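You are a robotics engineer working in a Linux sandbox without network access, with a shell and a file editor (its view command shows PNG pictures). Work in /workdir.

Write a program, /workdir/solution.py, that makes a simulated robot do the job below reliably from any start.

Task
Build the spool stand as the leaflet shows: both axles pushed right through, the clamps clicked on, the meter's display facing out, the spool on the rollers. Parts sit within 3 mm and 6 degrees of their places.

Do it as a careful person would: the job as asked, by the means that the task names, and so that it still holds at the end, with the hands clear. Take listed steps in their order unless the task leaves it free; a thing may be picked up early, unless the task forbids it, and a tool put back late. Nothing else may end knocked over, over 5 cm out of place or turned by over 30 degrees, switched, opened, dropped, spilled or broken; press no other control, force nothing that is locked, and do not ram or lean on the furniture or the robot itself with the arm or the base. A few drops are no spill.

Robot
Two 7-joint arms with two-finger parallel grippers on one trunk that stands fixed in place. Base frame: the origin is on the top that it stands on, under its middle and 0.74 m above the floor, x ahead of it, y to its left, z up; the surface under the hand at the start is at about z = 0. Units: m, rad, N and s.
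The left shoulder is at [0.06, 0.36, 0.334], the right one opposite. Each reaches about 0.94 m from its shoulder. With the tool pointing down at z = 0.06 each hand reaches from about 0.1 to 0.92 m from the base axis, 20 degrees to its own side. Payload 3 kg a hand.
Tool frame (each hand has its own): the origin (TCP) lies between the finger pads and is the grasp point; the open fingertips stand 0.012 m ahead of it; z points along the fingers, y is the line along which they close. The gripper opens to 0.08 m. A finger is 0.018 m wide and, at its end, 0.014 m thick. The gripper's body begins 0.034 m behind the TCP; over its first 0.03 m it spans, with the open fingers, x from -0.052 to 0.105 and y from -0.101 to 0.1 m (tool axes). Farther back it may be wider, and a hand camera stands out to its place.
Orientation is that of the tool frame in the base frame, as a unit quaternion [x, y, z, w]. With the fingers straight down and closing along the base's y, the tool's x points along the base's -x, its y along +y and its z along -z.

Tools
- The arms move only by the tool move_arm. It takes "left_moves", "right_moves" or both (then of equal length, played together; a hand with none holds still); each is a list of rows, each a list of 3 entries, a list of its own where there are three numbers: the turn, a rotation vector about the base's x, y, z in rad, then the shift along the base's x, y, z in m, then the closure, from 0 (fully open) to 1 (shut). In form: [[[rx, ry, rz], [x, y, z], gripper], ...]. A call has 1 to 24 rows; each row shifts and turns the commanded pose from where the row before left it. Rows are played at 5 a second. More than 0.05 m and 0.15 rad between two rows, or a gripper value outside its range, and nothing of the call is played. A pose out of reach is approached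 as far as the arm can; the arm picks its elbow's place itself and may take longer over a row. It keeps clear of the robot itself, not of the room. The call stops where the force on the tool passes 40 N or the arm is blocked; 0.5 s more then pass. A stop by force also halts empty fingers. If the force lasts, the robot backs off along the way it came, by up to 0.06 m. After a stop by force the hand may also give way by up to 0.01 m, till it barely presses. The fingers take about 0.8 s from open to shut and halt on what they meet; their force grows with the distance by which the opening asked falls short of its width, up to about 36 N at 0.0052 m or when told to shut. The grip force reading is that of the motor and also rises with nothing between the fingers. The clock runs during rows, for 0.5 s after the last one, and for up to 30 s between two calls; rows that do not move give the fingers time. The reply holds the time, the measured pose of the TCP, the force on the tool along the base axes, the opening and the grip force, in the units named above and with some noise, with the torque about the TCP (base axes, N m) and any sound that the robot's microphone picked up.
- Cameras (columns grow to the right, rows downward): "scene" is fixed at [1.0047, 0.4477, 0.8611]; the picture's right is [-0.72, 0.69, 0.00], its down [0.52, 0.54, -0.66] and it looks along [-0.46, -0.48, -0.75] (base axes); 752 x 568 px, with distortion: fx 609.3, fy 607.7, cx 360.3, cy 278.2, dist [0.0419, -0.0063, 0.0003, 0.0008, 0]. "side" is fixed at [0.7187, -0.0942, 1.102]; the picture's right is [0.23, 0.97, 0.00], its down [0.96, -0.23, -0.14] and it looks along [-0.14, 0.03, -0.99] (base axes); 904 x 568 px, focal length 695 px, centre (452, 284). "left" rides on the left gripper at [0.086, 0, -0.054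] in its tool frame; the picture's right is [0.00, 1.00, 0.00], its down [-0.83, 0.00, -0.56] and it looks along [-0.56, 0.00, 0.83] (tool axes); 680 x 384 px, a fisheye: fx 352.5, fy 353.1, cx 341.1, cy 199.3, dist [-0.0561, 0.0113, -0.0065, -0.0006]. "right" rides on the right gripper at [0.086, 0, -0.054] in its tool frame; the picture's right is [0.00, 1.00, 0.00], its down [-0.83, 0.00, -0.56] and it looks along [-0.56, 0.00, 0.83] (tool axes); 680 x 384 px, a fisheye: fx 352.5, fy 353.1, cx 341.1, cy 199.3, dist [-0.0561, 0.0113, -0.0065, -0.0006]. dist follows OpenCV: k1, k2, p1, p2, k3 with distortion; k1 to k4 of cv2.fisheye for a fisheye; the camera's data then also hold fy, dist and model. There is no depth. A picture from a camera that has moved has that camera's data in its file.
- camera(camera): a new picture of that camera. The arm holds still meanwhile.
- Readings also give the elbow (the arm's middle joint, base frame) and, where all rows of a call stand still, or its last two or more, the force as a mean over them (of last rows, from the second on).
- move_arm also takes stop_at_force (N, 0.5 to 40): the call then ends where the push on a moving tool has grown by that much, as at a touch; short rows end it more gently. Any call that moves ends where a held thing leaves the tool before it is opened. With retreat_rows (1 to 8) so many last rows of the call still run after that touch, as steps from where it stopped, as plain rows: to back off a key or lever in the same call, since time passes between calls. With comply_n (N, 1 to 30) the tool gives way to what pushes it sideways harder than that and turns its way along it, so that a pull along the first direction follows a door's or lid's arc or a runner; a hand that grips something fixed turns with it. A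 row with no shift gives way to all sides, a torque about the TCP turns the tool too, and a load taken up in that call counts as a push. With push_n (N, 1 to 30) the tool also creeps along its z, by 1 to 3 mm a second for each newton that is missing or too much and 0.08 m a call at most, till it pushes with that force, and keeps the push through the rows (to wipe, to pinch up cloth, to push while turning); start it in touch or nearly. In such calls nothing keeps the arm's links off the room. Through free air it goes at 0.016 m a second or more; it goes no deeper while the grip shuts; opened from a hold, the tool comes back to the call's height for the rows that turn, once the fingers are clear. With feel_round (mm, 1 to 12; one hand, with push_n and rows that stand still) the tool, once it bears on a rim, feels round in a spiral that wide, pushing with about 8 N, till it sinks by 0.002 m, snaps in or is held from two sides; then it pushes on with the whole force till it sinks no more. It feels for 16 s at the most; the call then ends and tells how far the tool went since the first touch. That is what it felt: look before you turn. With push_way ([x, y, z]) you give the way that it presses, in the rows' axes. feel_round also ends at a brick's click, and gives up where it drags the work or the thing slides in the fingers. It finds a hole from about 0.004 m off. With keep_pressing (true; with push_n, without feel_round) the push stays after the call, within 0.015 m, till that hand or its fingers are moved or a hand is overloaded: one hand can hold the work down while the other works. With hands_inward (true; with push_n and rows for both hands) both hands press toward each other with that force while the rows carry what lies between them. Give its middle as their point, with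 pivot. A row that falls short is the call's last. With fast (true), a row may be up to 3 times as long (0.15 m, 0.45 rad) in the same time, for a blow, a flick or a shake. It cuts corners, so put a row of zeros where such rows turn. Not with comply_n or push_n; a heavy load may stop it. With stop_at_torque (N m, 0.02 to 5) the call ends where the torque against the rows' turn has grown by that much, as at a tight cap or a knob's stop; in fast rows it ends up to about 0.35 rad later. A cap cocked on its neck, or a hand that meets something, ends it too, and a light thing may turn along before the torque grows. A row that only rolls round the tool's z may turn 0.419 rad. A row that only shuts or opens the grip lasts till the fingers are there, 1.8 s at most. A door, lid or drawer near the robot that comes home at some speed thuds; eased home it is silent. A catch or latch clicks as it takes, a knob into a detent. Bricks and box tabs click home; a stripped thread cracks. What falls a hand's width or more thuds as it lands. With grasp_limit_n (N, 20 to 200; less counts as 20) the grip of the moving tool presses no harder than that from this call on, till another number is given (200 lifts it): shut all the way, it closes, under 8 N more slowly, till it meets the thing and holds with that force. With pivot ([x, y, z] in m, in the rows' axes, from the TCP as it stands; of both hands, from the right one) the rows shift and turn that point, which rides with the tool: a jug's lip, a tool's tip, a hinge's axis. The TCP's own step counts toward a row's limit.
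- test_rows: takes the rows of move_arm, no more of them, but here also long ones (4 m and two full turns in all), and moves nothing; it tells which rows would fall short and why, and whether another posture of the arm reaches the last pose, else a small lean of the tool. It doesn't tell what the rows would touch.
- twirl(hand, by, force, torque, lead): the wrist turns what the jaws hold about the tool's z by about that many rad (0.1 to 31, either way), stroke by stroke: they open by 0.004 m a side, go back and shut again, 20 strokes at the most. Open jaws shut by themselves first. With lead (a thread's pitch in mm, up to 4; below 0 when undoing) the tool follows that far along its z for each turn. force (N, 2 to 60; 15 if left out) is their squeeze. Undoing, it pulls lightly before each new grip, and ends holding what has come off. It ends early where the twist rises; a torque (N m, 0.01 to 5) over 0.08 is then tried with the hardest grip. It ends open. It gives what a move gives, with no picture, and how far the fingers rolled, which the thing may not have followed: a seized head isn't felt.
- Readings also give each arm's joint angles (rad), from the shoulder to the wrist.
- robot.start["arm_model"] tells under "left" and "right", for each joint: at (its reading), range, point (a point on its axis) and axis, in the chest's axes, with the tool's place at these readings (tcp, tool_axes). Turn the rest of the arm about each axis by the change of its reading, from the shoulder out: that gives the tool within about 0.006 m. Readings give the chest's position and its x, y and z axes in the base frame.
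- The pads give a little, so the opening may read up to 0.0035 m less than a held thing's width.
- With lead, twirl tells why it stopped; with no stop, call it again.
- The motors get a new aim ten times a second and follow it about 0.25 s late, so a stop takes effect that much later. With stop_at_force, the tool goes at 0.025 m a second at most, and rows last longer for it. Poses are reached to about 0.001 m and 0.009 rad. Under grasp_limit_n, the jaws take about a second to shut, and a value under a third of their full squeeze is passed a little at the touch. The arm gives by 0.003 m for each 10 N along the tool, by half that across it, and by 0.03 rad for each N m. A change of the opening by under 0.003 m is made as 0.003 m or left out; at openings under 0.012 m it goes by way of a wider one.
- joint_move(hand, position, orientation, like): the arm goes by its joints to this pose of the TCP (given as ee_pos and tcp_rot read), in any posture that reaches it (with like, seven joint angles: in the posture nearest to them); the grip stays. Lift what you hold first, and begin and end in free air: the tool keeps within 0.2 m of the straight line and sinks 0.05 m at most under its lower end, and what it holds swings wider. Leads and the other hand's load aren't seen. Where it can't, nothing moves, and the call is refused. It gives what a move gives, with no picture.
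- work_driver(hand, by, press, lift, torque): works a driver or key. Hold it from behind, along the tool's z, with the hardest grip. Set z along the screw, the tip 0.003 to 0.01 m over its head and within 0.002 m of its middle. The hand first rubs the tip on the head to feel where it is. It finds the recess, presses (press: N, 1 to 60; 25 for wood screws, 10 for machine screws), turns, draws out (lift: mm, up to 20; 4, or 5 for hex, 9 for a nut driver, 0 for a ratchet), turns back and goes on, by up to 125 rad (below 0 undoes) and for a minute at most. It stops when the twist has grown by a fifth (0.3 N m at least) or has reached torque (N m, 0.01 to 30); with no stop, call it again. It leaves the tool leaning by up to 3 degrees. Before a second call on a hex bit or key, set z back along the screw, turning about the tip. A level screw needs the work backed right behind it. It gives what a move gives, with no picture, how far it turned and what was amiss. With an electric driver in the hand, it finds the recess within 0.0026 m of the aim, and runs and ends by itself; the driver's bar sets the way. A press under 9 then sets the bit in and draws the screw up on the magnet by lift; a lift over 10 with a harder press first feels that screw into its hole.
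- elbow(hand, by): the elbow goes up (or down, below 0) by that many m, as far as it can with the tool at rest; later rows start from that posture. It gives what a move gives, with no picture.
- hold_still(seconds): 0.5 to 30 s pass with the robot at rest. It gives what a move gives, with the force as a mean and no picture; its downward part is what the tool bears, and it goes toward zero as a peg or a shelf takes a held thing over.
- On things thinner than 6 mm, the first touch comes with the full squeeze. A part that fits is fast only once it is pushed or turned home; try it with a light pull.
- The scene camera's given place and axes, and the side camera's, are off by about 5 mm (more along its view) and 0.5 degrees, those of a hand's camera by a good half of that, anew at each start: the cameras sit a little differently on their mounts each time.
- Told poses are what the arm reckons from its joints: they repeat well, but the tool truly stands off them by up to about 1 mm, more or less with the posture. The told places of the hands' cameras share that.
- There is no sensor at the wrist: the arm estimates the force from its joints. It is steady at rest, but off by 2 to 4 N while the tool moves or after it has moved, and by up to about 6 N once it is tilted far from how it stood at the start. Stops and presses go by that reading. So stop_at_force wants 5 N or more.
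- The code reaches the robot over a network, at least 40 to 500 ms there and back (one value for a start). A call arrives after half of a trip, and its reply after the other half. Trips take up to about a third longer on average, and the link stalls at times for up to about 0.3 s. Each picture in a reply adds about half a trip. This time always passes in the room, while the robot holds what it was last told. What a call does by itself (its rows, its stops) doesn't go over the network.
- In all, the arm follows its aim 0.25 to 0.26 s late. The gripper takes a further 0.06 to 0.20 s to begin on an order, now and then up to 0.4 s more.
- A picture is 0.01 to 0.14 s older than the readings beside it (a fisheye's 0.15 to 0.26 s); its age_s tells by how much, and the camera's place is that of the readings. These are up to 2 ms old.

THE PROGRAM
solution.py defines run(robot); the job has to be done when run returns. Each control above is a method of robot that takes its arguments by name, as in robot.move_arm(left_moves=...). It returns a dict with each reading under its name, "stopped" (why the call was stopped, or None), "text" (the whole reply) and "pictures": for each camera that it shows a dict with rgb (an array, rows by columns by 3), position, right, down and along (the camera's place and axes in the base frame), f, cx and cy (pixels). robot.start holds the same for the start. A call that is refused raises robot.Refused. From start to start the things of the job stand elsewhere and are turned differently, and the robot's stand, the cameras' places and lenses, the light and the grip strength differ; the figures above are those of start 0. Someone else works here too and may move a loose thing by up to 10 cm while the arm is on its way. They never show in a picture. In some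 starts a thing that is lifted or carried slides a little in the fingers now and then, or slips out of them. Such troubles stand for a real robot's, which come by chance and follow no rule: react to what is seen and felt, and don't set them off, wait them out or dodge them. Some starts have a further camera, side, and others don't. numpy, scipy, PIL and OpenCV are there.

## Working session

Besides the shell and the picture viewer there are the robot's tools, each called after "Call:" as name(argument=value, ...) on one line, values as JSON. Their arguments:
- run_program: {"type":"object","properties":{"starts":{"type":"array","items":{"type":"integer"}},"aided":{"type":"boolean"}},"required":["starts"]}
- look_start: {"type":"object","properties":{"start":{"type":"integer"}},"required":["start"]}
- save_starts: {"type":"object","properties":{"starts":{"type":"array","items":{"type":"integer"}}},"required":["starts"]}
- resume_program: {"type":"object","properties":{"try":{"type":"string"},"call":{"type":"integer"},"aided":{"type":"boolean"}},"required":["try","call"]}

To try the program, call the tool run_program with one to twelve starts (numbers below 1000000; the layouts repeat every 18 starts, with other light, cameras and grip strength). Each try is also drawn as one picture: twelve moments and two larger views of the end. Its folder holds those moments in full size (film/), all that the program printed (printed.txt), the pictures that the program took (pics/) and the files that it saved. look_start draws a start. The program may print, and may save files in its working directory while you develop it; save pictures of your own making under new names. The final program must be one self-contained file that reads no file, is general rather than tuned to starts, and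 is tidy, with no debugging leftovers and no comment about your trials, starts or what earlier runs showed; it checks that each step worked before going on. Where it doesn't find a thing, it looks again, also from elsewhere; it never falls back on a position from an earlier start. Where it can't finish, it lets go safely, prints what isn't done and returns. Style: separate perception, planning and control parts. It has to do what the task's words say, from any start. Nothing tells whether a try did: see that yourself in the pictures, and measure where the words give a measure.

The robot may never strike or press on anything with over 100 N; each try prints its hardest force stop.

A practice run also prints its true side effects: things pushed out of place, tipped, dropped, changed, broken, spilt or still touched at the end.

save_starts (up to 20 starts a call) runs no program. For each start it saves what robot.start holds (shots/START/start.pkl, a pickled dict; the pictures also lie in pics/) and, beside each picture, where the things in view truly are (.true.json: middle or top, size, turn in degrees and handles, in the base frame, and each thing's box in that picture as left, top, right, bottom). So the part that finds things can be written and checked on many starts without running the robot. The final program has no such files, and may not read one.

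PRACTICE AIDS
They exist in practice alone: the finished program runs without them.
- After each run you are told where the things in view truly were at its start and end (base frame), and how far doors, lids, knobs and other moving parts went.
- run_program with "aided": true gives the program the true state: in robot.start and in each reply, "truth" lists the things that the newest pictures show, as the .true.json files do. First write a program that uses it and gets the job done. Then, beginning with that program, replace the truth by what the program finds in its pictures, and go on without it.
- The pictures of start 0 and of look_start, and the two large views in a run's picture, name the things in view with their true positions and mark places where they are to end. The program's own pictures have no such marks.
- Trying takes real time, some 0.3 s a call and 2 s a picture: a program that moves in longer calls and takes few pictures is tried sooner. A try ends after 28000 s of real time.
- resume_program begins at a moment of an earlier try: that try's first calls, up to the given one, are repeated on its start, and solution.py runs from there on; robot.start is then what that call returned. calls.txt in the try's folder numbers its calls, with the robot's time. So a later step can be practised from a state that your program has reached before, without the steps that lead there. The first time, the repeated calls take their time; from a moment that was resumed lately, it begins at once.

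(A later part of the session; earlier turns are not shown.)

Call:
run_program(starts=[106,83,80,36,37,38,39,40,42,45,48,49], aided=true)

```text
start 106: the program ran to its end; ended at 2123 s after 1089 calls; force stops 0; side effects: none; picture: runs/039_start106/film.png
truly, at the start (base frame, m): side cheek middle [0.816, -0.215, 0.027], turned -145.0 degrees; side cheek middle [0.702, -0.207, 0.027], turned 135.0 degrees; red bearing middle [0.675, -0.125, 0.019], turned 45.0 degrees; red bearing middle [0.632, -0.082, 0.019], turned 45.0 degrees; red bearing middle [0.625, -0.174, 0.019], turned 45.0 degrees; red bearing middle [0.583, -0.132, 0.019], turned 45.0 degrees; flanged roller middle [0.54, -0.217, 0.026], turned 45.0 degrees; knobbed axle middle [0.334, 0.223, 0.021], turned 45.0 degrees; flanged roller middle [0.491, -0.266, 0.026], turned 45.0 degrees; knobbed axle middle [0.292, 0.181, 0.021], turned 45.0 degrees; desiccant cartridge middle [0.569, -0.046, 0.022], turned 135.0 degrees; humidity meter middle [0.298, 0.358, 0.007], turned 139.0 degrees; filament guide middle [0.463, -0.152, 0.048], turned 135.0 degrees; sample spool middle [0.134, 0.163, 0.08], turned -89.0 degrees; bearing clamp middle [0.636, -0.361, 0.022], turned 135.0 degrees; bearing clamp middle [0.593, -0.317, 0.022], turned 135.0 degrees
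truly, at the end (base frame, m): side cheek middle [0.457, -0.033, 0.036], turned 135.0 degrees; side cheek middle [0.407, 0.018, 0.036], turned 135.0 degrees; red bearing middle [0.486, -0.005, 0.052], turned 45.0 degrees; red bearing middle [0.435, 0.046, 0.052], turned -135.0 degrees; red bearing middle [0.429, -0.062, 0.052], turned 45.0 degrees; red bearing middle [0.378, -0.01, 0.052], turned 45.0 degrees; flanged roller middle [0.403, -0.036, 0.051], turned 44.0 degrees; knobbed axle middle [0.458, 0.024, 0.051], turned 45.0 degrees; flanged roller middle [0.461, 0.021, 0.051], turned 45.0 degrees; knobbed axle middle [0.4, -0.033, 0.051], turned 44.0 degrees; desiccant cartridge middle [0.432, -0.008, 0.032], turned 134.0 degrees; humidity meter middle [0.491, 0.051, 0.034], turned 135.0 degrees; filament guide middle [0.372, -0.068, 0.058], turned 135.0 degrees; sample spool middle [0.432, -0.008, 0.122], turned 45.0 degrees; bearing clamp middle [0.457, -0.033, 0.058], turned 135.0 degrees; bearing clamp middle [0.406, 0.018, 0.058], turned -45.0 degrees
roller: the roller did not go in
meter: the meter is not where it was
calls 1089 pics 181 cpu 427

start 83: the program ran to its end; ended at 1961 s after 809 calls; force stops 0; side effects: none; picture: runs/039_start83/film.png
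truly, at the start (base frame, m): side cheek middle [0.55, -0.505, 0.027], turned 90.0 degrees; side cheek middle [0.55, -0.443, 0.027], turned 90.0 degrees; red bearing middle [0.589, -0.365, 0.019], turned 0.0 degrees; red bearing middle [0.589, -0.305, 0.019], turned 0.0 degrees; red bearing middle [0.519, -0.365, 0.019], turned 0.0 degrees; red bearing middle [0.519, -0.305, 0.019], turned 0.0 degrees; flanged roller middle [0.429, -0.335, 0.026], turned 0.0 degrees; knobbed axle middle [0.594, 0.122, 0.021], turned 0.0 degrees; flanged roller middle [0.359, -0.335, 0.026], turned 0.0 degrees; knobbed axle middle [0.534, 0.122, 0.021], turned 0.0 degrees; desiccant cartridge middle [0.57, -0.235, 0.022], turned 90.0 degrees; humidity meter middle [0.633, 0.249, 0.024], turned -145.0 degrees; filament guide middle [0.42, -0.235, 0.048], turned 90.0 degrees; sample spool middle [0.41, 0.22, 0.08], turned -140.0 degrees; bearing clamp middle [0.395, -0.505, 0.022], turned 90.0 degrees; bearing clamp middle [0.395, -0.443, 0.022], turned 90.0 degrees
truly, at the end (base frame, m): side cheek middle [0.5, -0.146, 0.037], turned 90.0 degrees; side cheek middle [0.5, -0.074, 0.037], turned 90.0 degrees; red bearing middle [0.541, -0.146, 0.052], turned 0.0 degrees; red bearing middle [0.541, -0.074, 0.052], turned 0.0 degrees; red bearing middle [0.46, -0.146, 0.052], turned 0.0 degrees; red bearing middle [0.46, -0.074, 0.052], turned 0.0 degrees; flanged roller middle [0.46, -0.11, 0.051], turned 0.0 degrees; knobbed axle middle [0.46, -0.106, 0.051], turned 0.0 degrees; flanged roller middle [0.54, -0.111, 0.051], turned -180.0 degrees; knobbed axle middle [0.491, 0.138, 0.015], turned 16.0 degrees; desiccant cartridge middle [0.501, -0.11, 0.032], turned 90.0 degrees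; humidity meter middle [0.633, 0.249, 0.024], turned -145.0 degrees; filament guide middle [0.42, -0.235, 0.048], turned 90.0 degrees; sample spool middle [0.403, 0.13, 0.078], turned 150.0 degrees; bearing clamp middle [0.395, -0.505, 0.022], turned 90.0 degrees; bearing clamp middle [0.395, -0.443, 0.022], turned 90.0 degrees
cheek: the cheek is not where it was
axle: the axle is not where it was
Traceback (most recent call last):
  File "solution.py", line 2354, in run
    try: _run(_Rec(robot))
         ~~~~^^^^^^^^^^^^^
  File "solution.py", line 2328, in run
    job.build()
    ~~~~~~~~~^^
  File "solution.py", line 2311, in build
    self.carry_out(step)
    ~~~~~~~~~~~~~~^^^^^^
  File "solution.py", line 2412, in _co
    _carry_out(job, step)
    ~~~~~~~~~~^^^^^^^^^^^
  File "solution.py", line 2295, in carry_out
    self.advance(step)
    ~~~~~~~~~~~~^^^^^^
  File "solution.py", line 2371, in _w
    if len(_LOG) - _BEGAN.setdefault(step, len(_LOG)) > 420: raise Exception("dev: too many calls in step %d" % STEPS.index(step))
                                                             ^^^^^^^^^^^^^^^^^^^^^^^^^^^^^^^^^^^^^^^^^^^^^^^^^^^^^^^^^^^^^^^^^^^^^
Exception: dev: too many calls in step 10

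calls 809 pics 147 cpu 403

start 80: the program ran to its end; ended at 2397 s after 1220 calls; force stops 0; side effects: none; picture: runs/039_start80/film.png
truly, at the start (base frame, m): side cheek middle [0.55, -0.405, 0.027], turned 90.0 degrees; side cheek middle [0.55, -0.343, 0.027], turned 90.0 degrees; red bearing middle [0.589, -0.265, 0.019], turned 0.0 degrees; red bearing middle [0.589, -0.205, 0.019], turned 0.0 degrees; red bearing middle [0.519, -0.265, 0.019], turned 0.0 degrees; red bearing middle [0.519, -0.205, 0.019], turned 0.0 degrees; flanged roller middle [0.429, -0.235, 0.026], turned 0.0 degrees; knobbed axle middle [0.595, 0.221, 0.021], turned 0.0 degrees; flanged roller middle [0.359, -0.235, 0.026], turned 0.0 degrees; knobbed axle middle [0.535, 0.221, 0.021], turned 0.0 degrees; desiccant cartridge middle [0.57, -0.135, 0.022], turned 90.0 degrees; humidity meter middle [0.63, 0.393, 0.024], turned -139.0 degrees; filament guide middle [0.42, -0.135, 0.048], turned 90.0 degrees; sample spool middle [0.41, 0.32, 0.08], turned -139.0 degrees; bearing clamp middle [0.395, -0.405, 0.022], turned 90.0 degrees; bearing clamp middle [0.395, -0.343, 0.022], turned 90.0 degrees
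truly, at the end (base frame, m): side cheek middle [0.5, -0.047, 0.036], turned 90.0 degrees; side cheek middle [0.5, 0.025, 0.036], turned 90.0 degrees; red bearing middle [0.54, -0.047, 0.052], turned 0.0 degrees; red bearing middle [0.54, 0.026, 0.052], turned -180.0 degrees; red bearing middle [0.459, -0.047, 0.052], turned 0.0 degrees; red bearing middle [0.459, 0.026, 0.052], turned 0.0 degrees; flanged roller middle [0.459, -0.011, 0.051], turned 0.0 degrees; knobbed axle middle [0.54, -0.007, 0.051], turned -180.0 degrees; flanged roller middle [0.54, -0.01, 0.051], turned 0.0 degrees; knobbed axle middle [0.459, -0.007, 0.051], turned 0.0 degrees; desiccant cartridge middle [0.5, -0.01, 0.032], turned 90.0 degrees; humidity meter middle [0.583, -0.01, 0.034], turned 90.0 degrees; filament guide middle [0.415, -0.01, 0.058], turned 90.0 degrees; sample spool middle [0.5, -0.01, 0.122], turned 0.0 degrees; bearing clamp middle [0.5, -0.047, 0.058], turned 90.0 degrees; bearing clamp middle [0.5, 0.026, 0.058], turned -90.0 degrees
clamp: the clamp did not go in
guide: the guide has moved
guide: the guide is not where it was
calls 1220 pics 236 cpu 528

start 36: the program ran to its end; ended at 1358 s after 700 calls; force stops 0; side effects: none; picture: runs/039_start36/film.png
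truly, at the start (base frame, m): side cheek middle [0.55, -0.405, 0.027], turned 90.0 degrees; side cheek middle [0.55, -0.343, 0.027], turned 90.0 degrees; red bearing middle [0.589, -0.265, 0.019], turned 0.0 degrees; red bearing middle [0.589, -0.205, 0.019], turned 0.0 degrees; red bearing middle [0.519, -0.265, 0.019], turned 0.0 degrees; red bearing middle [0.519, -0.205, 0.019], turned 0.0 degrees; flanged roller middle [0.429, -0.235, 0.026], turned 0.0 degrees; knobbed axle middle [0.594, 0.222, 0.021], turned 0.0 degrees; flanged roller middle [0.359, -0.235, 0.026], turned 0.0 degrees; knobbed axle middle [0.534, 0.222, 0.021], turned 0.0 degrees; desiccant cartridge middle [0.57, -0.135, 0.022], turned 90.0 degrees; humidity meter middle [0.553, 0.408, 0.024], turned 125.0 degrees; filament guide middle [0.42, -0.135, 0.048], turned 90.0 degrees; sample spool middle [0.41, 0.32, 0.08], turned -142.0 degrees; bearing clamp middle [0.395, -0.405, 0.022], turned 90.0 degrees; bearing clamp middle [0.395, -0.343, 0.022], turned 90.0 degrees
truly, at the end (base frame, m): side cheek middle [0.5, -0.046, 0.037], turned 90.0 degrees; side cheek middle [0.501, 0.026, 0.037], turned -90.0 degrees; red bearing middle [0.589, -0.265, 0.019], turned 0.0 degrees; red bearing middle [0.589, -0.205, 0.019], turned 0.0 degrees; red bearing middle [0.519, -0.265, 0.019], turned 0.0 degrees; red bearing middle [0.523, -0.133, 0.019], turned -30.0 degrees; flanged roller middle [0.429, -0.235, 0.026], turned 0.0 degrees; knobbed axle middle [0.595, 0.222, 0.021], turned 0.0 degrees; flanged roller middle [0.359, -0.235, 0.026], turned 0.0 degrees; knobbed axle middle [0.535, 0.222, 0.021], turned 0.0 degrees; desiccant cartridge middle [0.501, -0.01, 0.032], turned 90.0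 degrees; humidity meter middle [0.553, 0.408, 0.024], turned 124.0 degrees; filament guide middle [0.42, -0.135, 0.048], turned 90.0 degrees; sample spool middle [0.41, 0.32, 0.08], turned -125.0 degrees; bearing clamp middle [0.395, -0.405, 0.022], turned 90.0 degrees; bearing clamp middle [0.395, -0.343, 0.022], turned 90.0 degrees
cheek: the cheek has moved
bearing: the bearing did not go in
bearing: the right arm was stopped in row 3 (right hand): the arm was blocked (forearm on something outside); the commanded pose is now the measured one
Traceback (most recent call last):
  File "solution.py", line 2354, in run
    try: _run(_Rec(robot))
         ~~~~^^^^^^^^^^^^^
  File "solution.py", line 2328, in run
    job.build()
    ~~~~~~~~~^^
  File "solution.py", line 2311, in build
    self.carry_out(step)
    ~~~~~~~~~~~~~~^^^^^^
  File "solution.py", line 2412, in _co
    _carry_out(job, step)
    ~~~~~~~~~~^^^^^^^^^^^
  File "solution.py", line 2295, in carry_out
    self.advance(step)
    ~~~~~~~~~~~~^^^^^^
  File "solution.py", line 2371, in _w
    if len(_LOG) - _BEGAN.setdefault(step, len(_LOG)) > 420: raise Exception("dev: too many calls in step %d" % STEPS.index(step))
                                                             ^^^^^^^^^^^^^^^^^^^^^^^^^^^^^^^^^^^^^^^^^^^^^^^^^^^^^^^^^^^^^^^^^^^^^
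Exception: dev: too many calls in step 3

calls 700 pics 72 cpu 116

start 37: the program ran to its end; ended at 1205 s after 744 calls; force stops 0; side effects: none; picture: runs/039_start37/film.png
truly, at the start (base frame, m): side cheek middle [0.55, -0.405, 0.027], turned 90.0 degrees; side cheek middle [0.55, -0.343, 0.027], turned 90.0 degrees; red bearing middle [0.589, -0.265, 0.019], turned 0.0 degrees; red bearing middle [0.589, -0.205, 0.019], turned 0.0 degrees; red bearing middle [0.519, -0.265, 0.019], turned 0.0 degrees; red bearing middle [0.519, -0.205, 0.019], turned 0.0 degrees; flanged roller middle [0.429, -0.235, 0.026], turned 0.0 degrees; knobbed axle middle [0.594, 0.222, 0.021], turned 0.0 degrees; flanged roller middle [0.359, -0.235, 0.026], turned 0.0 degrees; knobbed axle middle [0.534, 0.222, 0.021], turned 0.0 degrees; desiccant cartridge middle [0.57, -0.135, 0.022], turned 90.0 degrees; humidity meter middle [0.638, 0.439, 0.022], turned 65.0 degrees; filament guide middle [0.42, -0.135, 0.048], turned 90.0 degrees; sample spool middle [0.41, 0.32, 0.08], turned -137.0 degrees; bearing clamp middle [0.395, -0.405, 0.022], turned 90.0 degrees; bearing clamp middle [0.395, -0.343, 0.022], turned 90.0 degrees
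truly, at the end (base frame, m): side cheek middle [0.501, -0.046, 0.037], turned 90.0 degrees; side cheek middle [0.501, 0.026, 0.037], turned -90.0 degrees; red bearing middle [0.589, -0.265, 0.019], turned 0.0 degrees; red bearing middle [0.589, -0.205, 0.019], turned 0.0 degrees; red bearing middle [0.519, -0.265, 0.019], turned 0.0 degrees; red bearing middle [0.562, 0.349, 0.019], turned -15.0 degrees; flanged roller middle [0.429, -0.235, 0.026], turned 0.0 degrees; knobbed axle middle [0.595, 0.222, 0.021], turned 0.0 degrees; flanged roller middle [0.359, -0.235, 0.026], turned 0.0 degrees; knobbed axle middle [0.535, 0.222, 0.021], turned 0.0 degrees; desiccant cartridge middle [0.5, -0.01, 0.032], turned 90.0 degrees; humidity meter middle [0.639, 0.44, 0.022], turned 64.0 degrees; filament guide middle [0.42, -0.135, 0.048], turned 90.0 degrees; sample spool middle [0.41, 0.32, 0.08], turned -85.0 degrees; bearing clamp middle [0.395, -0.405, 0.022], turned 90.0 degrees; bearing clamp middle [0.395, -0.343, 0.022], turned 90.0 degrees
cheek: the cheek is not where it was
cheek: the cheek did not go in
bearing: the bearing did not go in
Traceback (most recent call last):
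  File "solution.py", line 2354, in run
    try: _run(_Rec(robot))
         ~~~~^^^^^^^^^^^^^
  File "solution.py", line 2328, in run
    job.build()
    ~~~~~~~~~^^
  File "solution.py", line 2311, in build
    self.carry_out(step)
    ~~~~~~~~~~~~~~^^^^^^
  File "solution.py", line 2412, in _co
    _carry_out(job, step)
    ~~~~~~~~~~^^^^^^^^^^^
  File "solution.py", line 2295, in carry_out
    self.advance(step)
    ~~~~~~~~~~~~^^^^^^
  File "solution.py", line 2371, in _w
    if len(_LOG) - _BEGAN.setdefault(step, len(_LOG)) > 420: raise Exception("dev: too many calls in step %d" % STEPS.index(step))
                                                             ^^^^^^^^^^^^^^^^^^^^^^^^^^^^^^^^^^^^^^^^^^^^^^^^^^^^^^^^^^^^^^^^^^^^^
Exception: dev: too many calls in step 3

calls 744 pics 78 cpu 132

start 38: the program ran to its end; ended at 3430 s after 1321 calls; force stops 0; side effects: none; picture: runs/039_start38/film.png
truly, at the start (base frame, m): side cheek middle [0.55, -0.405, 0.027], turned 90.0 degrees; side cheek middle [0.55, -0.343, 0.027], turned 90.0 degrees; red bearing middle [0.589, -0.265, 0.019], turned 0.0 degrees; red bearing middle [0.589, -0.205, 0.019], turned 0.0 degrees; red bearing middle [0.519, -0.265, 0.019], turned 0.0 degrees; red bearing middle [0.519, -0.205, 0.019], turned 0.0 degrees; flanged roller middle [0.429, -0.235, 0.026], turned 0.0 degrees; knobbed axle middle [0.594, 0.222, 0.021], turned 0.0 degrees; flanged roller middle [0.359, -0.235, 0.026], turned 0.0 degrees; knobbed axle middle [0.534, 0.222, 0.021], turned 0.0 degrees; desiccant cartridge middle [0.57, -0.135, 0.022], turned 90.0 degrees; humidity meter middle [0.602, 0.447, 0.021], turned -90.0 degrees; filament guide middle [0.42, -0.135, 0.048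], turned 90.0 degrees; sample spool middle [0.41, 0.32, 0.08], turned -144.0 degrees; bearing clamp middle [0.395, -0.405, 0.022], turned 90.0 degrees; bearing clamp middle [0.395, -0.343, 0.022], turned 90.0 degrees
truly, at the end (base frame, m): side cheek middle [0.5, -0.046, 0.037], turned 90.0 degrees; side cheek middle [0.5, 0.026, 0.037], turned 90.0 degrees; red bearing middle [0.54, -0.046, 0.052], turned 0.0 degrees; red bearing middle [0.54, 0.026, 0.052], turned -1.0 degrees; red bearing middle [0.46, -0.046, 0.052], turned 0.0 degrees; red bearing middle [0.46, 0.026, 0.052], turned 0.0 degrees; flanged roller middle [0.46, -0.01, 0.051], turned -180.0 degrees; knobbed axle middle [0.54, -0.007, 0.051], turned -1.0 degrees; flanged roller middle [0.54, -0.011, 0.051], turned 180.0 degrees; knobbed axle middle [0.46, -0.006, 0.051], turned -180.0 degrees; desiccant cartridge middle [0.5, -0.011, 0.032], turned 90.0 degrees; humidity meter middle [0.513, 0.07, 0.02], turned 114.0 degrees; filament guide middle [0.415, -0.01, 0.058], turned -90.0 degrees; sample spool middle [0.41, 0.32, 0.08], turned -1.0 degrees; bearing clamp middle [0.5, -0.046, 0.058], turned 90.0 degrees; bearing clamp middle [0.5, 0.026, 0.058], turned 90.0 degrees
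bearing: the bearing is not where it was
axle: the axle did not go in
clamp: the left hand missed the clamp
clamp: the clamp did not go in
meter: there is no way to get at the meter
Stopped: the meter could not be put in. Not done: meter, spool
calls 1321 pics 242 cpu 10557

start 39: the program ran to its end; ended at 1260 s after 701 calls; force stops 0; side effects: none; picture: runs/039_start39/film.png
truly, at the start (base frame, m): side cheek middle [0.55, -0.405, 0.027], turned 90.0 degrees; side cheek middle [0.55, -0.343, 0.027], turned 90.0 degrees; red bearing middle [0.589, -0.265, 0.019], turned 0.0 degrees; red bearing middle [0.589, -0.205, 0.019], turned 0.0 degrees; red bearing middle [0.519, -0.265, 0.019], turned 0.0 degrees; red bearing middle [0.519, -0.205, 0.019], turned 0.0 degrees; flanged roller middle [0.429, -0.235, 0.026], turned 0.0 degrees; knobbed axle middle [0.595, 0.221, 0.021], turned 0.0 degrees; flanged roller middle [0.359, -0.235, 0.026], turned 0.0 degrees; knobbed axle middle [0.535, 0.221, 0.021], turned 0.0 degrees; desiccant cartridge middle [0.57, -0.135, 0.022], turned 90.0 degrees; humidity meter middle [0.613, 0.458, 0.007], turned -136.0 degrees; filament guide middle [0.42, -0.135, 0.048], turned 90.0 degrees; sample spool middle [0.41, 0.32, 0.08], turned -134.0 degrees; bearing clamp middle [0.395, -0.405, 0.022], turned 90.0 degrees; bearing clamp middle [0.395, -0.343, 0.022], turned 90.0 degrees
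truly, at the end (base frame, m): side cheek middle [0.5, -0.046, 0.036], turned 90.0 degrees; side cheek middle [0.5, 0.026, 0.036], turned 90.0 degrees; red bearing middle [0.541, -0.047, 0.052], turned 1.0 degrees; red bearing middle [0.54, 0.026, 0.052], turned 0.0 degrees; red bearing middle [0.46, -0.047, 0.052], turned 0.0 degrees; red bearing middle [0.459, 0.026, 0.052], turned 0.0 degrees; flanged roller middle [0.459, -0.01, 0.051], turned -180.0 degrees; knobbed axle middle [0.541, -0.007, 0.051], turned 0.0 degrees; flanged roller middle [0.541, -0.01, 0.051], turned 0.0 degrees; knobbed axle middle [0.46, -0.007, 0.051], turned 0.0 degrees; desiccant cartridge middle [0.5, -0.01, 0.032], turned 90.0 degrees; humidity meter middle [0.583, -0.01, 0.034], turned 90.0 degrees; filament guide middle [0.415, -0.01, 0.058], turned 90.0 degrees; sample spool middle [0.5, -0.01, 0.122], turned 0.0 degrees; bearing clamp middle [0.5, -0.046, 0.058], turned 90.0 degrees; bearing clamp middle [0.5, 0.026, 0.058], turned 90.0 degrees
roller: the right hand missed the roller
meter: the meter has slid in the hand
meter: the meter is not where it was
calls 701 pics 139 cpu 248

start 40: the program ran to its end; ended at 1400 s after 802 calls; force stops 0; side effects: none; picture: runs/039_start40/film.png
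truly, at the start (base frame, m): side cheek middle [0.55, -0.405, 0.027], turned 90.0 degrees; side cheek middle [0.55, -0.343, 0.027], turned 90.0 degrees; red bearing middle [0.589, -0.265, 0.019], turned 0.0 degrees; red bearing middle [0.589, -0.205, 0.019], turned 0.0 degrees; red bearing middle [0.519, -0.265, 0.019], turned 0.0 degrees; red bearing middle [0.519, -0.205, 0.019], turned 0.0 degrees; flanged roller middle [0.429, -0.235, 0.026], turned 0.0 degrees; knobbed axle middle [0.594, 0.222, 0.021], turned 0.0 degrees; flanged roller middle [0.359, -0.235, 0.026], turned 0.0 degrees; knobbed axle middle [0.534, 0.222, 0.021], turned 0.0 degrees; desiccant cartridge middle [0.57, -0.135, 0.022], turned 90.0 degrees; humidity meter middle [0.609, 0.412, 0.024], turned -4.0 degrees; filament guide middle [0.42, -0.135, 0.048], turned 90.0 degrees; sample spool middle [0.41, 0.32, 0.08], turned -140.0 degrees; bearing clamp middle [0.395, -0.405, 0.022], turned 90.0 degrees; bearing clamp middle [0.395, -0.343, 0.022], turned 90.0 degrees
truly, at the end (base frame, m): side cheek middle [0.5, -0.046, 0.036], turned 90.0 degrees; side cheek middle [0.5, 0.026, 0.036], turned 90.0 degrees; red bearing middle [0.54, -0.046, 0.052], turned 0.0 degrees; red bearing middle [0.54, 0.026, 0.052], turned 0.0 degrees; red bearing middle [0.459, -0.046, 0.052], turned 0.0 degrees; red bearing middle [0.459, 0.026, 0.052], turned 0.0 degrees; flanged roller middle [0.493, -0.177, 0.024], turned 114.0 degrees; knobbed axle middle [0.459, -0.006, 0.051], turned 0.0 degrees; flanged roller middle [0.54, -0.01, 0.051], turned 0.0 degrees; knobbed axle middle [0.54, -0.007, 0.051], turned 0.0 degrees; desiccant cartridge middle [0.5, -0.01, 0.032], turned 90.0 degrees; humidity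 meter middle [0.583, -0.01, 0.034], turned 90.0 degrees; filament guide middle [0.415, -0.01, 0.058], turned 90.0 degrees; sample spool middle [0.492, -0.009, 0.117], turned 0.0 degrees; bearing clamp middle [0.5, -0.046, 0.058], turned 90.0 degrees; bearing clamp middle [0.5, 0.026, 0.058], turned 90.0 degrees
calls 802 pics 170 cpu 218

start 42: the program ran to its end; ended at 1846 s after 924 calls; force stops 0; side effects: none; picture: runs/039_start42/film.png
truly, at the start (base frame, m): side cheek middle [0.624, -0.448, 0.027], turned 5.0 degrees; side cheek middle [0.55, -0.343, 0.027], turned 90.0 degrees; red bearing middle [0.589, -0.265, 0.019], turned 0.0 degrees; red bearing middle [0.589, -0.205, 0.019], turned 0.0 degrees; red bearing middle [0.519, -0.265, 0.019], turned 0.0 degrees; red bearing middle [0.519, -0.205, 0.019], turned 0.0 degrees; flanged roller middle [0.429, -0.235, 0.026], turned 0.0 degrees; knobbed axle middle [0.594, 0.222, 0.021], turned 0.0 degrees; flanged roller middle [0.359, -0.235, 0.026], turned 0.0 degrees; knobbed axle middle [0.534, 0.222, 0.021], turned 0.0 degrees; desiccant cartridge middle [0.57, -0.135, 0.022], turned 90.0 degrees; humidity meter middle [0.5, 0.46, 0.016], turned -58.0 degrees; filament guide middle [0.42, -0.135, 0.048], turned 90.0 degrees; sample spool middle [0.41, 0.32, 0.08], turned -3.0 degrees; bearing clamp middle [0.395, -0.405, 0.022], turned 90.0 degrees; bearing clamp middle [0.395, -0.343, 0.022], turned 90.0 degrees
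truly, at the end (base frame, m): side cheek middle [0.5, -0.045, 0.036], turned -90.0 degrees; side cheek middle [0.5, 0.027, 0.036], turned 90.0 degrees; red bearing middle [0.54, -0.045, 0.052], turned -1.0 degrees; red bearing middle [0.541, 0.026, 0.052], turned 0.0 degrees; red bearing middle [0.46, -0.046, 0.052], turned 0.0 degrees; red bearing middle [0.46, 0.027, 0.052], turned 0.0 degrees; flanged roller middle [0.459, -0.01, 0.051], turned 180.0 degrees; knobbed axle middle [0.541, -0.006, 0.051], turned -180.0 degrees; flanged roller middle [0.492, -0.088, 0.037], turned 107.0 degrees; knobbed axle middle [0.46, -0.005, 0.051], turned 0.0 degrees; desiccant cartridge middle [0.5, -0.01, 0.032], turned 90.0 degrees; humidity meter middle [0.583, -0.009, 0.034], turned 90.0 degrees; filament guide middle [0.415, -0.009, 0.058], turned 90.0 degrees; sample spool middle [0.507, -0.009, 0.117], turned 180.0 degrees; bearing clamp middle [0.5, -0.045, 0.058], turned 90.0 degrees; bearing clamp middle [0.5, 0.027, 0.058], turned 90.0 degrees
calls 924 pics 175 cpu 351

start 45: the program ran to its end; ended at 2884 s after 1489 calls; force stops 0; side effects: none; picture: runs/039_start45/film.png
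truly, at the start (base frame, m): side cheek middle [0.55, -0.405, 0.027], turned 90.0 degrees; side cheek middle [0.623, -0.258, 0.027], turned -3.0 degrees; red bearing middle [0.589, -0.265, 0.019], turned 0.0 degrees; red bearing middle [0.589, -0.205, 0.019], turned 0.0 degrees; red bearing middle [0.519, -0.265, 0.019], turned 0.0 degrees; red bearing middle [0.519, -0.205, 0.019], turned 0.0 degrees; flanged roller middle [0.429, -0.235, 0.026], turned 0.0 degrees; knobbed axle middle [0.594, 0.222, 0.021], turned 0.0 degrees; flanged roller middle [0.359, -0.235, 0.026], turned 0.0 degrees; knobbed axle middle [0.534, 0.222, 0.021], turned 0.0 degrees; desiccant cartridge middle [0.57, -0.135, 0.022], turned 90.0 degrees; humidity meter middle [0.602, 0.425, 0.024], turned 68.0 degrees; filament guide middle [0.42, -0.135, 0.048], turned 90.0 degrees; sample spool middle [0.41, 0.32, 0.08], turned -134.0 degrees; bearing clamp middle [0.395, -0.405, 0.022], turned 90.0 degrees; bearing clamp middle [0.395, -0.343, 0.022], turned 90.0 degrees
truly, at the end (base frame, m): side cheek middle [0.5, -0.046, 0.036], turned 90.0 degrees; side cheek middle [0.501, 0.026, 0.036], turned -90.0 degrees; red bearing middle [0.54, -0.046, 0.052], turned 0.0 degrees; red bearing middle [0.541, 0.026, 0.052], turned 0.0 degrees; red bearing middle [0.46, -0.046, 0.052], turned 0.0 degrees; red bearing middle [0.46, 0.026, 0.052], turned 0.0 degrees; flanged roller middle [0.46, -0.01, 0.051], turned 180.0 degrees; knobbed axle middle [0.541, -0.007, 0.051], turned 1.0 degrees; flanged roller middle [0.541, -0.011, 0.051], turned 0.0 degrees; knobbed axle middle [0.46, -0.006, 0.051], turned -1.0 degrees; desiccant cartridge middle [0.5, -0.01, 0.032], turned 90.0 degrees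; humidity meter middle [0.583, -0.01, 0.034], turned 90.0 degrees; filament guide middle [0.415, -0.01, 0.058], turned 90.0 degrees; sample spool middle [0.5, -0.01, 0.122], turned 0.0 degrees; bearing clamp middle [0.5, -0.046, 0.058], turned 90.0 degrees; bearing clamp middle [0.501, 0.026, 0.058], turned -90.0 degrees
cartridge: the cartridge did not go in
cheek: the right arm was stopped in row 23 (right hand): the arm was blocked (forearm on something outside); the commanded pose is now the measured one
cheek: the right arm was stopped in row 6 (right hand): the arm was blocked (forearm on something outside); the commanded pose is now the measured one
cheek: the right arm was stopped in row 9 (right hand): the arm was blocked (forearm on something outside); the commanded pose is now the measured one
cheek: the right arm was stopped in row 5 (right hand): the arm was blocked (forearm on something outside); the commanded pose is now the measured one
cheek: the right arm was stopped in row 7 (right hand): the arm was blocked (forearm on something outside); the commanded pose is now the measured one
cheek: the right arm was stopped in row 8 (right hand): the arm was blocked (forearm on something outside); the commanded pose is now the measured one
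cheek: the right arm was stopped in row 1 (right hand): the arm was blocked (forearm on something outside); the commanded pose is now the measured one
cheek: the cheek is not where it was
cheek: the right arm was stopped in row 2 (right hand): the arm was blocked (forearm on something outside); the commanded pose is now the measured one
clamp: the clamp did not go in
meter: the meter has slid in the hand
calls 1489 pics 264 cpu 523

start 48: the program ran to its end; ended at 2152 s after 1123 calls; force stops 0; side effects: none; picture: runs/039_start48/film.png
truly, at the start (base frame, m): side cheek middle [0.55, -0.405, 0.027], turned 90.0 degrees; side cheek middle [0.55, -0.343, 0.027], turned 90.0 degrees; red bearing middle [0.589, -0.265, 0.019], turned 0.0 degrees; red bearing middle [0.589, -0.205, 0.019], turned 0.0 degrees; red bearing middle [0.519, -0.265, 0.019], turned 0.0 degrees; red bearing middle [0.519, -0.205, 0.019], turned 0.0 degrees; flanged roller middle [0.429, -0.235, 0.026], turned 0.0 degrees; knobbed axle middle [0.594, 0.222, 0.021], turned 0.0 degrees; flanged roller middle [0.359, -0.235, 0.026], turned 0.0 degrees; knobbed axle middle [0.534, 0.222, 0.021], turned 0.0 degrees; desiccant cartridge middle [0.57, -0.135, 0.022], turned 90.0 degrees; humidity meter middle [0.527, 0.487, 0.016], turned -168.0 degrees; filament guide middle [0.42, -0.135, 0.048], turned 90.0 degrees; sample spool middle [0.41, 0.32, 0.08], turned -149.0 degrees; bearing clamp middle [0.395, -0.405, 0.022], turned 90.0 degrees; bearing clamp middle [0.395, -0.343, 0.022], turned 90.0 degrees
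truly, at the end (base frame, m): side cheek middle [0.5, -0.046, 0.036], turned 90.0 degrees; side cheek middle [0.501, 0.026, 0.036], turned 90.0 degrees; red bearing middle [0.541, -0.046, 0.052], turned 0.0 degrees; red bearing middle [0.541, 0.026, 0.052], turned 0.0 degrees; red bearing middle [0.46, -0.046, 0.052], turned 180.0 degrees; red bearing middle [0.46, 0.026, 0.052], turned -1.0 degrees; flanged roller middle [0.46, -0.01, 0.051], turned -1.0 degrees; knobbed axle middle [0.541, -0.006, 0.051], turned 0.0 degrees; flanged roller middle [0.541, -0.01, 0.051], turned 0.0 degrees; knobbed axle middle [0.46, -0.005, 0.051], turned -1.0 degrees; desiccant cartridge middle [0.5, -0.01, 0.032], turned 90.0 degrees; humidity meter middle [0.583, -0.01, 0.034], turned 90.0 degrees; filament guide middle [0.415, -0.01, 0.058], turned -90.0 degrees; sample spool middle [0.5, -0.009, 0.122], turned 0.0 degrees; bearing clamp middle [0.5, -0.046, 0.058], turned 90.0 degrees; bearing clamp middle [0.501, 0.026, 0.058], turned 90.0 degrees
cartridge: the cartridge has slid in the hand
bearing: the right arm was stopped in row 12 (right hand): the arm was blocked (forearm on something outside); the commanded pose is now the measured one
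clamp: the clamp did not go in
meter: the meter is not where it was
spool: the spool has slid in the hand
calls 1123 pics 199 cpu 473

start 49: the program ran to its end; ended at 1955 s after 961 calls; force stops 1, the hardest at 40 N; side effects: none; picture: runs/039_start49/film.png
truly, at the start (base frame, m): side cheek middle [0.55, -0.405, 0.027], turned 90.0 degrees; side cheek middle [0.55, -0.343, 0.027], turned 90.0 degrees; red bearing middle [0.589, -0.265, 0.019], turned 0.0 degrees; red bearing middle [0.589, -0.205, 0.019], turned 0.0 degrees; red bearing middle [0.519, -0.265, 0.019], turned 0.0 degrees; red bearing middle [0.519, -0.205, 0.019], turned 0.0 degrees; flanged roller middle [0.429, -0.235, 0.026], turned 0.0 degrees; knobbed axle middle [0.595, 0.221, 0.021], turned 0.0 degrees; flanged roller middle [0.359, -0.235, 0.026], turned 0.0 degrees; knobbed axle middle [0.535, 0.221, 0.021], turned 0.0 degrees; desiccant cartridge middle [0.57, -0.135, 0.022], turned 90.0 degrees; humidity meter middle [0.604, 0.371, 0.024], turned 31.0 degrees; filament guide middle [0.42, -0.135, 0.048], turned 90.0 degrees; sample spool middle [0.41, 0.32, 0.08], turned -141.0 degrees; bearing clamp middle [0.395, -0.405, 0.022], turned 90.0 degrees; bearing clamp middle [0.395, -0.343, 0.022], turned 90.0 degrees
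truly, at the end (base frame, m): side cheek middle [0.5, -0.047, 0.036], turned 90.0 degrees; side cheek middle [0.5, 0.025, 0.036], turned 90.0 degrees; red bearing middle [0.541, -0.047, 0.052], turned 1.0 degrees; red bearing middle [0.54, 0.025, 0.052], turned 1.0 degrees; red bearing middle [0.46, -0.047, 0.052], turned 0.0 degrees; red bearing middle [0.459, 0.025, 0.052], turned 0.0 degrees; flanged roller middle [0.459, -0.011, 0.051], turned 0.0 degrees; knobbed axle middle [0.54, -0.007, 0.051], turned -1.0 degrees; flanged roller middle [0.541, -0.011, 0.051], turned -179.0 degrees; knobbed axle middle [0.46, -0.007, 0.051], turned -179.0 degrees; desiccant cartridge middle [0.5, -0.013, 0.035], turned 90.0 degrees; humidity meter middle [0.583, -0.01, 0.034], turned 90.0 degrees; filament guide middle [0.415, -0.011, 0.058], turned 90.0 degrees; sample spool middle [0.5, -0.01, 0.122], turned 0.0 degrees; bearing clamp middle [0.5, -0.047, 0.058], turned -90.0 degrees; bearing clamp middle [0.5, 0.025, 0.058], turned 90.0 degrees
cheek: the cheek has slid in the hand
roller: the roller did not go in
axle: the axle is not where it was
clamp: the clamp did not go in
calls 961 pics 179 cpu 342
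```

```bash
cd /workdir && export OMP_NUM_THREADS=1 && for r in 40 42; do echo --$r; python dev/story.py 039_start$r | cut -c1-160; done; python dev/story.py 039_start40 7 8 | cut -c1-130 | head -24;  python dev/story.py 039_start42 7 8 | cut -c1-130 | head -30
```

```text
--40
1 cheek 48:139 gY12 !slipped_out_of found shove found gY12 seated
7 roller 254:273 gX24 !slipped_out_of seated
9 axle 292:384 gX18 !slipped_out_of found shove found gX18 seated
10 axle 384:618 gX18 !slipped_out_of seated seated found gX18 seated
11 clamp 618:677 gY12 !slipped_out_of found gY12 seated
12 clamp 677:712 shove gY12 seated
--42
0 cartridge 0:169 gY36 !slipped_out_of seated seated found shove seated seated found gX28 hand gY36 seated
1 cheek 169:266 gY12 !slipped_out_of found shove found gY12 seated
7 roller 386:487 gX24 !slipped_out_of found shove found gX24 seated
8 roller 487:554 gX24 !slipped_out_of seated seated found shove seated
9 axle 554:627 gX18 !slipped_out_of found gX18 seated
13 guide 699:774 gX12 !slipped_out_of seated seated found gX12 seated
14 meter 774:852 gY48 !slipped_out_of found gY48 seated seated
15 spool 852:922 gY44 !slipped_out_of found gY44 seated seated
   258 confirm roller 0.86 0.95 T[ 429 -235   26] y0 t90 e[-0.1  0.   0. ]
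   263 confirm roller 0.89 0.84 T[ 429 -235   26] y0 t90 e[ 0.3 -0.7 -0.5]
   268 grip r X24 spot(0, 0, 0) pose[   0.   -1.    4. -119. -119.  -16.]
   270 drop 0
   270 trouble the roller slipped out of the hand
   273 seated roller 0.69  T[ 493 -176   24] y114 t90 e[-32.4 165.3  26.8]
   273 misfit [-0.4  1.5  0.9]
   276 confirm roller 0.87 0.95 T[ 359 -235   26] y0 t90 e[ 0.3  0.1 -0.1]
   279 confirm roller 0.88 0.95 T[ 359 -235   26] y0 t90 e[ 0.1  1.2 -0.4]
   283 grip r X24 spot(0, 0, 0) pose[ -1.  -0.   4. 119. 119.  16.]
   286 held roller 0.00  T[540 -10  94] y0 t90 e[0.6 1.2 0.2]
   288 push -1.0 [-0.1  0.3  1.2]
   289 held roller 0.00  T[540 -10  52] y0 t90 e[0.5 1.6 0. ]
   289 misfit [0.5 0.8 0.2]
   292 seated roller 0.82  T[540 -10  51] y0 t90 e[ 0.1  0.7 -0.2]
   292 misfit [-0.7  0.3  0.4]
   390 confirm roller 0.65 0.92 T[ 429 -235   26] y0 t90 e[ 0.9  1.  -0.3]
   395 confirm roller 0.80 0.82 T[ 429 -235   26] y0 t90 e[-0.2 -0.1 -0.5]
   400 grip r X24 spot(0, 0, 0) pose[   0.   -1.    4. -119. -119.  -16.]
   402 drop 0
   402 trouble the roller slipped out of the hand
   430 found roller 0.31  T[ 429 -215   26] y2 t93 e[ 0.9 -0.8 -0.4]
   434 confirm roller 0.70 0.97 T[ 429 -215   26] y2 t93 e[-0.1 -0.8 -2. ]
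   434 shove [ 0. 40. -0.]
   465 found roller 0.36  T[ 431 -199   25] y-2 t92 e[-0.6 -0.8 -1.1]
   468 confirm roller 0.74 0.92 T[ 431 -199   25] y-2 t92 e[-0.1  1.8 -1.1]
   471 confirm roller 0.74 0.97 T[ 431 -199   25] y-2 t92 e[ 0.3  1.5 -0.8]
   476 grip r X24 spot(0, 0, 0) pose[  -0.   -1.    3. -119.  119.   16.]
   480 held roller 0.00  T[460  -7  94] y-180 t90 e[ 0.8 -0.9  0. ]
   483 push 1.2 [-2.1 -0.5  1.1]
   484 stand 0.59
   484 held roller 0.00  T[460  -8  54] y180 t90 e[ 0.6 -1.9  0.1]
   484 misfit [2.9 0.5 0.2]
   487 seated roller 0.70  T[459  -9  51] y-180 t90 e[ 0.3  0.6 -0.3]
   487 misfit [-0.1  1.4  0.2]
   491 confirm roller 0.63 0.90 T[ 359 -235   26] y0 t90 e[ 0.2  0.9 -0.1]
   496 confirm roller 0.77 0.77 T[ 359 -235   26] y0 t90 e[-0.  -0.1 -0.4]
   501 grip r X24 spot(0, 0, 0) pose[   0.   -0.    3. -119. -119.  -16.]
   503 drop 0
   503 trouble the roller slipped out of the hand
   506 seated roller 0.72  T[496 -68  41] y113 t144 e[44.5 57.9  6. ]
   512 seated roller 0.49  T[496 -68  41] y113 t144 e[44.9 56.6 12.4]
   537 found roller 0.20  T[496 -68  41] y113 t144 e[ 0.3 -0.5 -0.4]
   543 confirm roller 0.72 0.92 T[496 -68  41] y113 t144 e[ 2.6 -0.8 -4.1]
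   543 shove [ -0. -50.  -0.]
   554 seated roller 0.72  T[459  -9  51] y-180 t90 e[81.  -1.7 -2.4]
```

```bash
cd /workdir && export OMP_NUM_THREADS=1 && for r in 36 37; do echo --$r; python dev/story.py 039_start$r 3 | cut -c1-130 | head -22; done
```

```text
--36
   267 confirm bearing 0.84 0.76 T[ 519 -205   19] y0 t90 e[ 0.2 -1.3  0. ]
   271 confirm bearing 0.98 0.80 T[ 519 -205   19] y0 t90 e[-0.2 -0.4  0.1]
   275 grip r Y7 spot(0, 0, 0) pose[ -1.   0.  14.   0. 180.   0.]
   279 held bearing 0.00  T[460  26  83] y10 t89 e[-0.1 -0.4 -0.3]
   281 push 10.4 [ 0.1 -0.8  3.1]
   284 push 10.4 [ 0.8 -1.5  1.8]
   288 push 10.4 [ 0.2 -0.6  1. ]
   291 push 10.4 [-0.4 -1.1  2.8]
   294 push 10.2 [ 0.3 -0.9  2.1]
   296 trouble the bearing did not go in
   300 held bearing 0.00  T[459  26  82] y1 t90 e[-0.6 -0.2 -0. ]
   303 push 10.7 [ 0.2 -0.4  3.4]
   306 push 10.7 [ 0.4 -0.5  1.8]
   309 push 10.7 [ 1.5 -0.9  2.4]
   312 push 10.7 [ 0.4 -0.2  2.3]
   315 push 10.5 [-0.1 -0.1  1.3]
   317 trouble the bearing did not go in
   326 confirm bearing 0.73 0.59 T[442 131  19] y-150 t90 e[-0.7  0.3 -0. ]
   329 confirm bearing 0.88 0.74 T[442 131  19] y-150 t90 e[-0.5 -0.4 -0. ]
   335 grip r Y7 spot(0, 0, 0) pose[   1.    0.   14.   -0. -180.   -0.]
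   339 held bearing 0.00  T[459  26  82] y162 t89 e[-0.1 -0.2  0.7]
   343 push 11.0 [-0.9 -0.7  3.3]
--37
   313 confirm bearing 0.74 0.75 T[ 519 -205   19] y0 t90 e[ 0.9  0.3 -0.1]
   317 confirm bearing 1.00 0.94 T[ 519 -205   19] y0 t90 e[ 0.4  0.4 -0.1]
   321 grip r Y7 spot(0, 0, 0) pose[ -0.   0.  13.   0. 180.   0.]
   325 held bearing 0.00  T[460  26  82] y5 t89 e[ 0.8  0.7 -0.4]
   327 push 10.3 [-0.3  0.1  2.3]
   330 push 10.4 [0.1 0.4 2. ]
   337 push 10.4 [-0.3 -0.4  1.1]
   341 push 10.7 [-0.7 -0.3  2.5]
   346 push 10.5 [-0.2 -0.7  0.6]
   348 trouble the bearing did not go in
   352 held bearing 0.00  T[459  26  82] y-1 t90 e[ 0.6  0.7 -0.2]
   359 push 10.6 [-1.  -0.6  1.1]
   361 push 10.5 [-0.9 -0.5  1.1]
   368 push 10.5 [-0.4  0.6  2. ]
   372 push 10.5 [-0.5  0.   0.8]
   376 push 10.3 [-1.2 -0.7  1.3]
   378 trouble the bearing did not go in
   387 confirm bearing 0.75 0.54 T[441 130  19] y-150 t90 e[-0.4  1.6 -0.1]
   390 confirm bearing 0.93 0.80 T[441 130  19] y-150 t90 e[-0.1  0.6 -0.1]
   397 grip r Y7 spot(0, 0, 0) pose[  -0.    0.   14.   -0. -180.   -0.]
   401 held bearing 0.00  T[459  26  81] y159 t89 e[0.4 0.9 0. ]
   403 push 10.7 [ 0.3 -0.6  0.7]
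```

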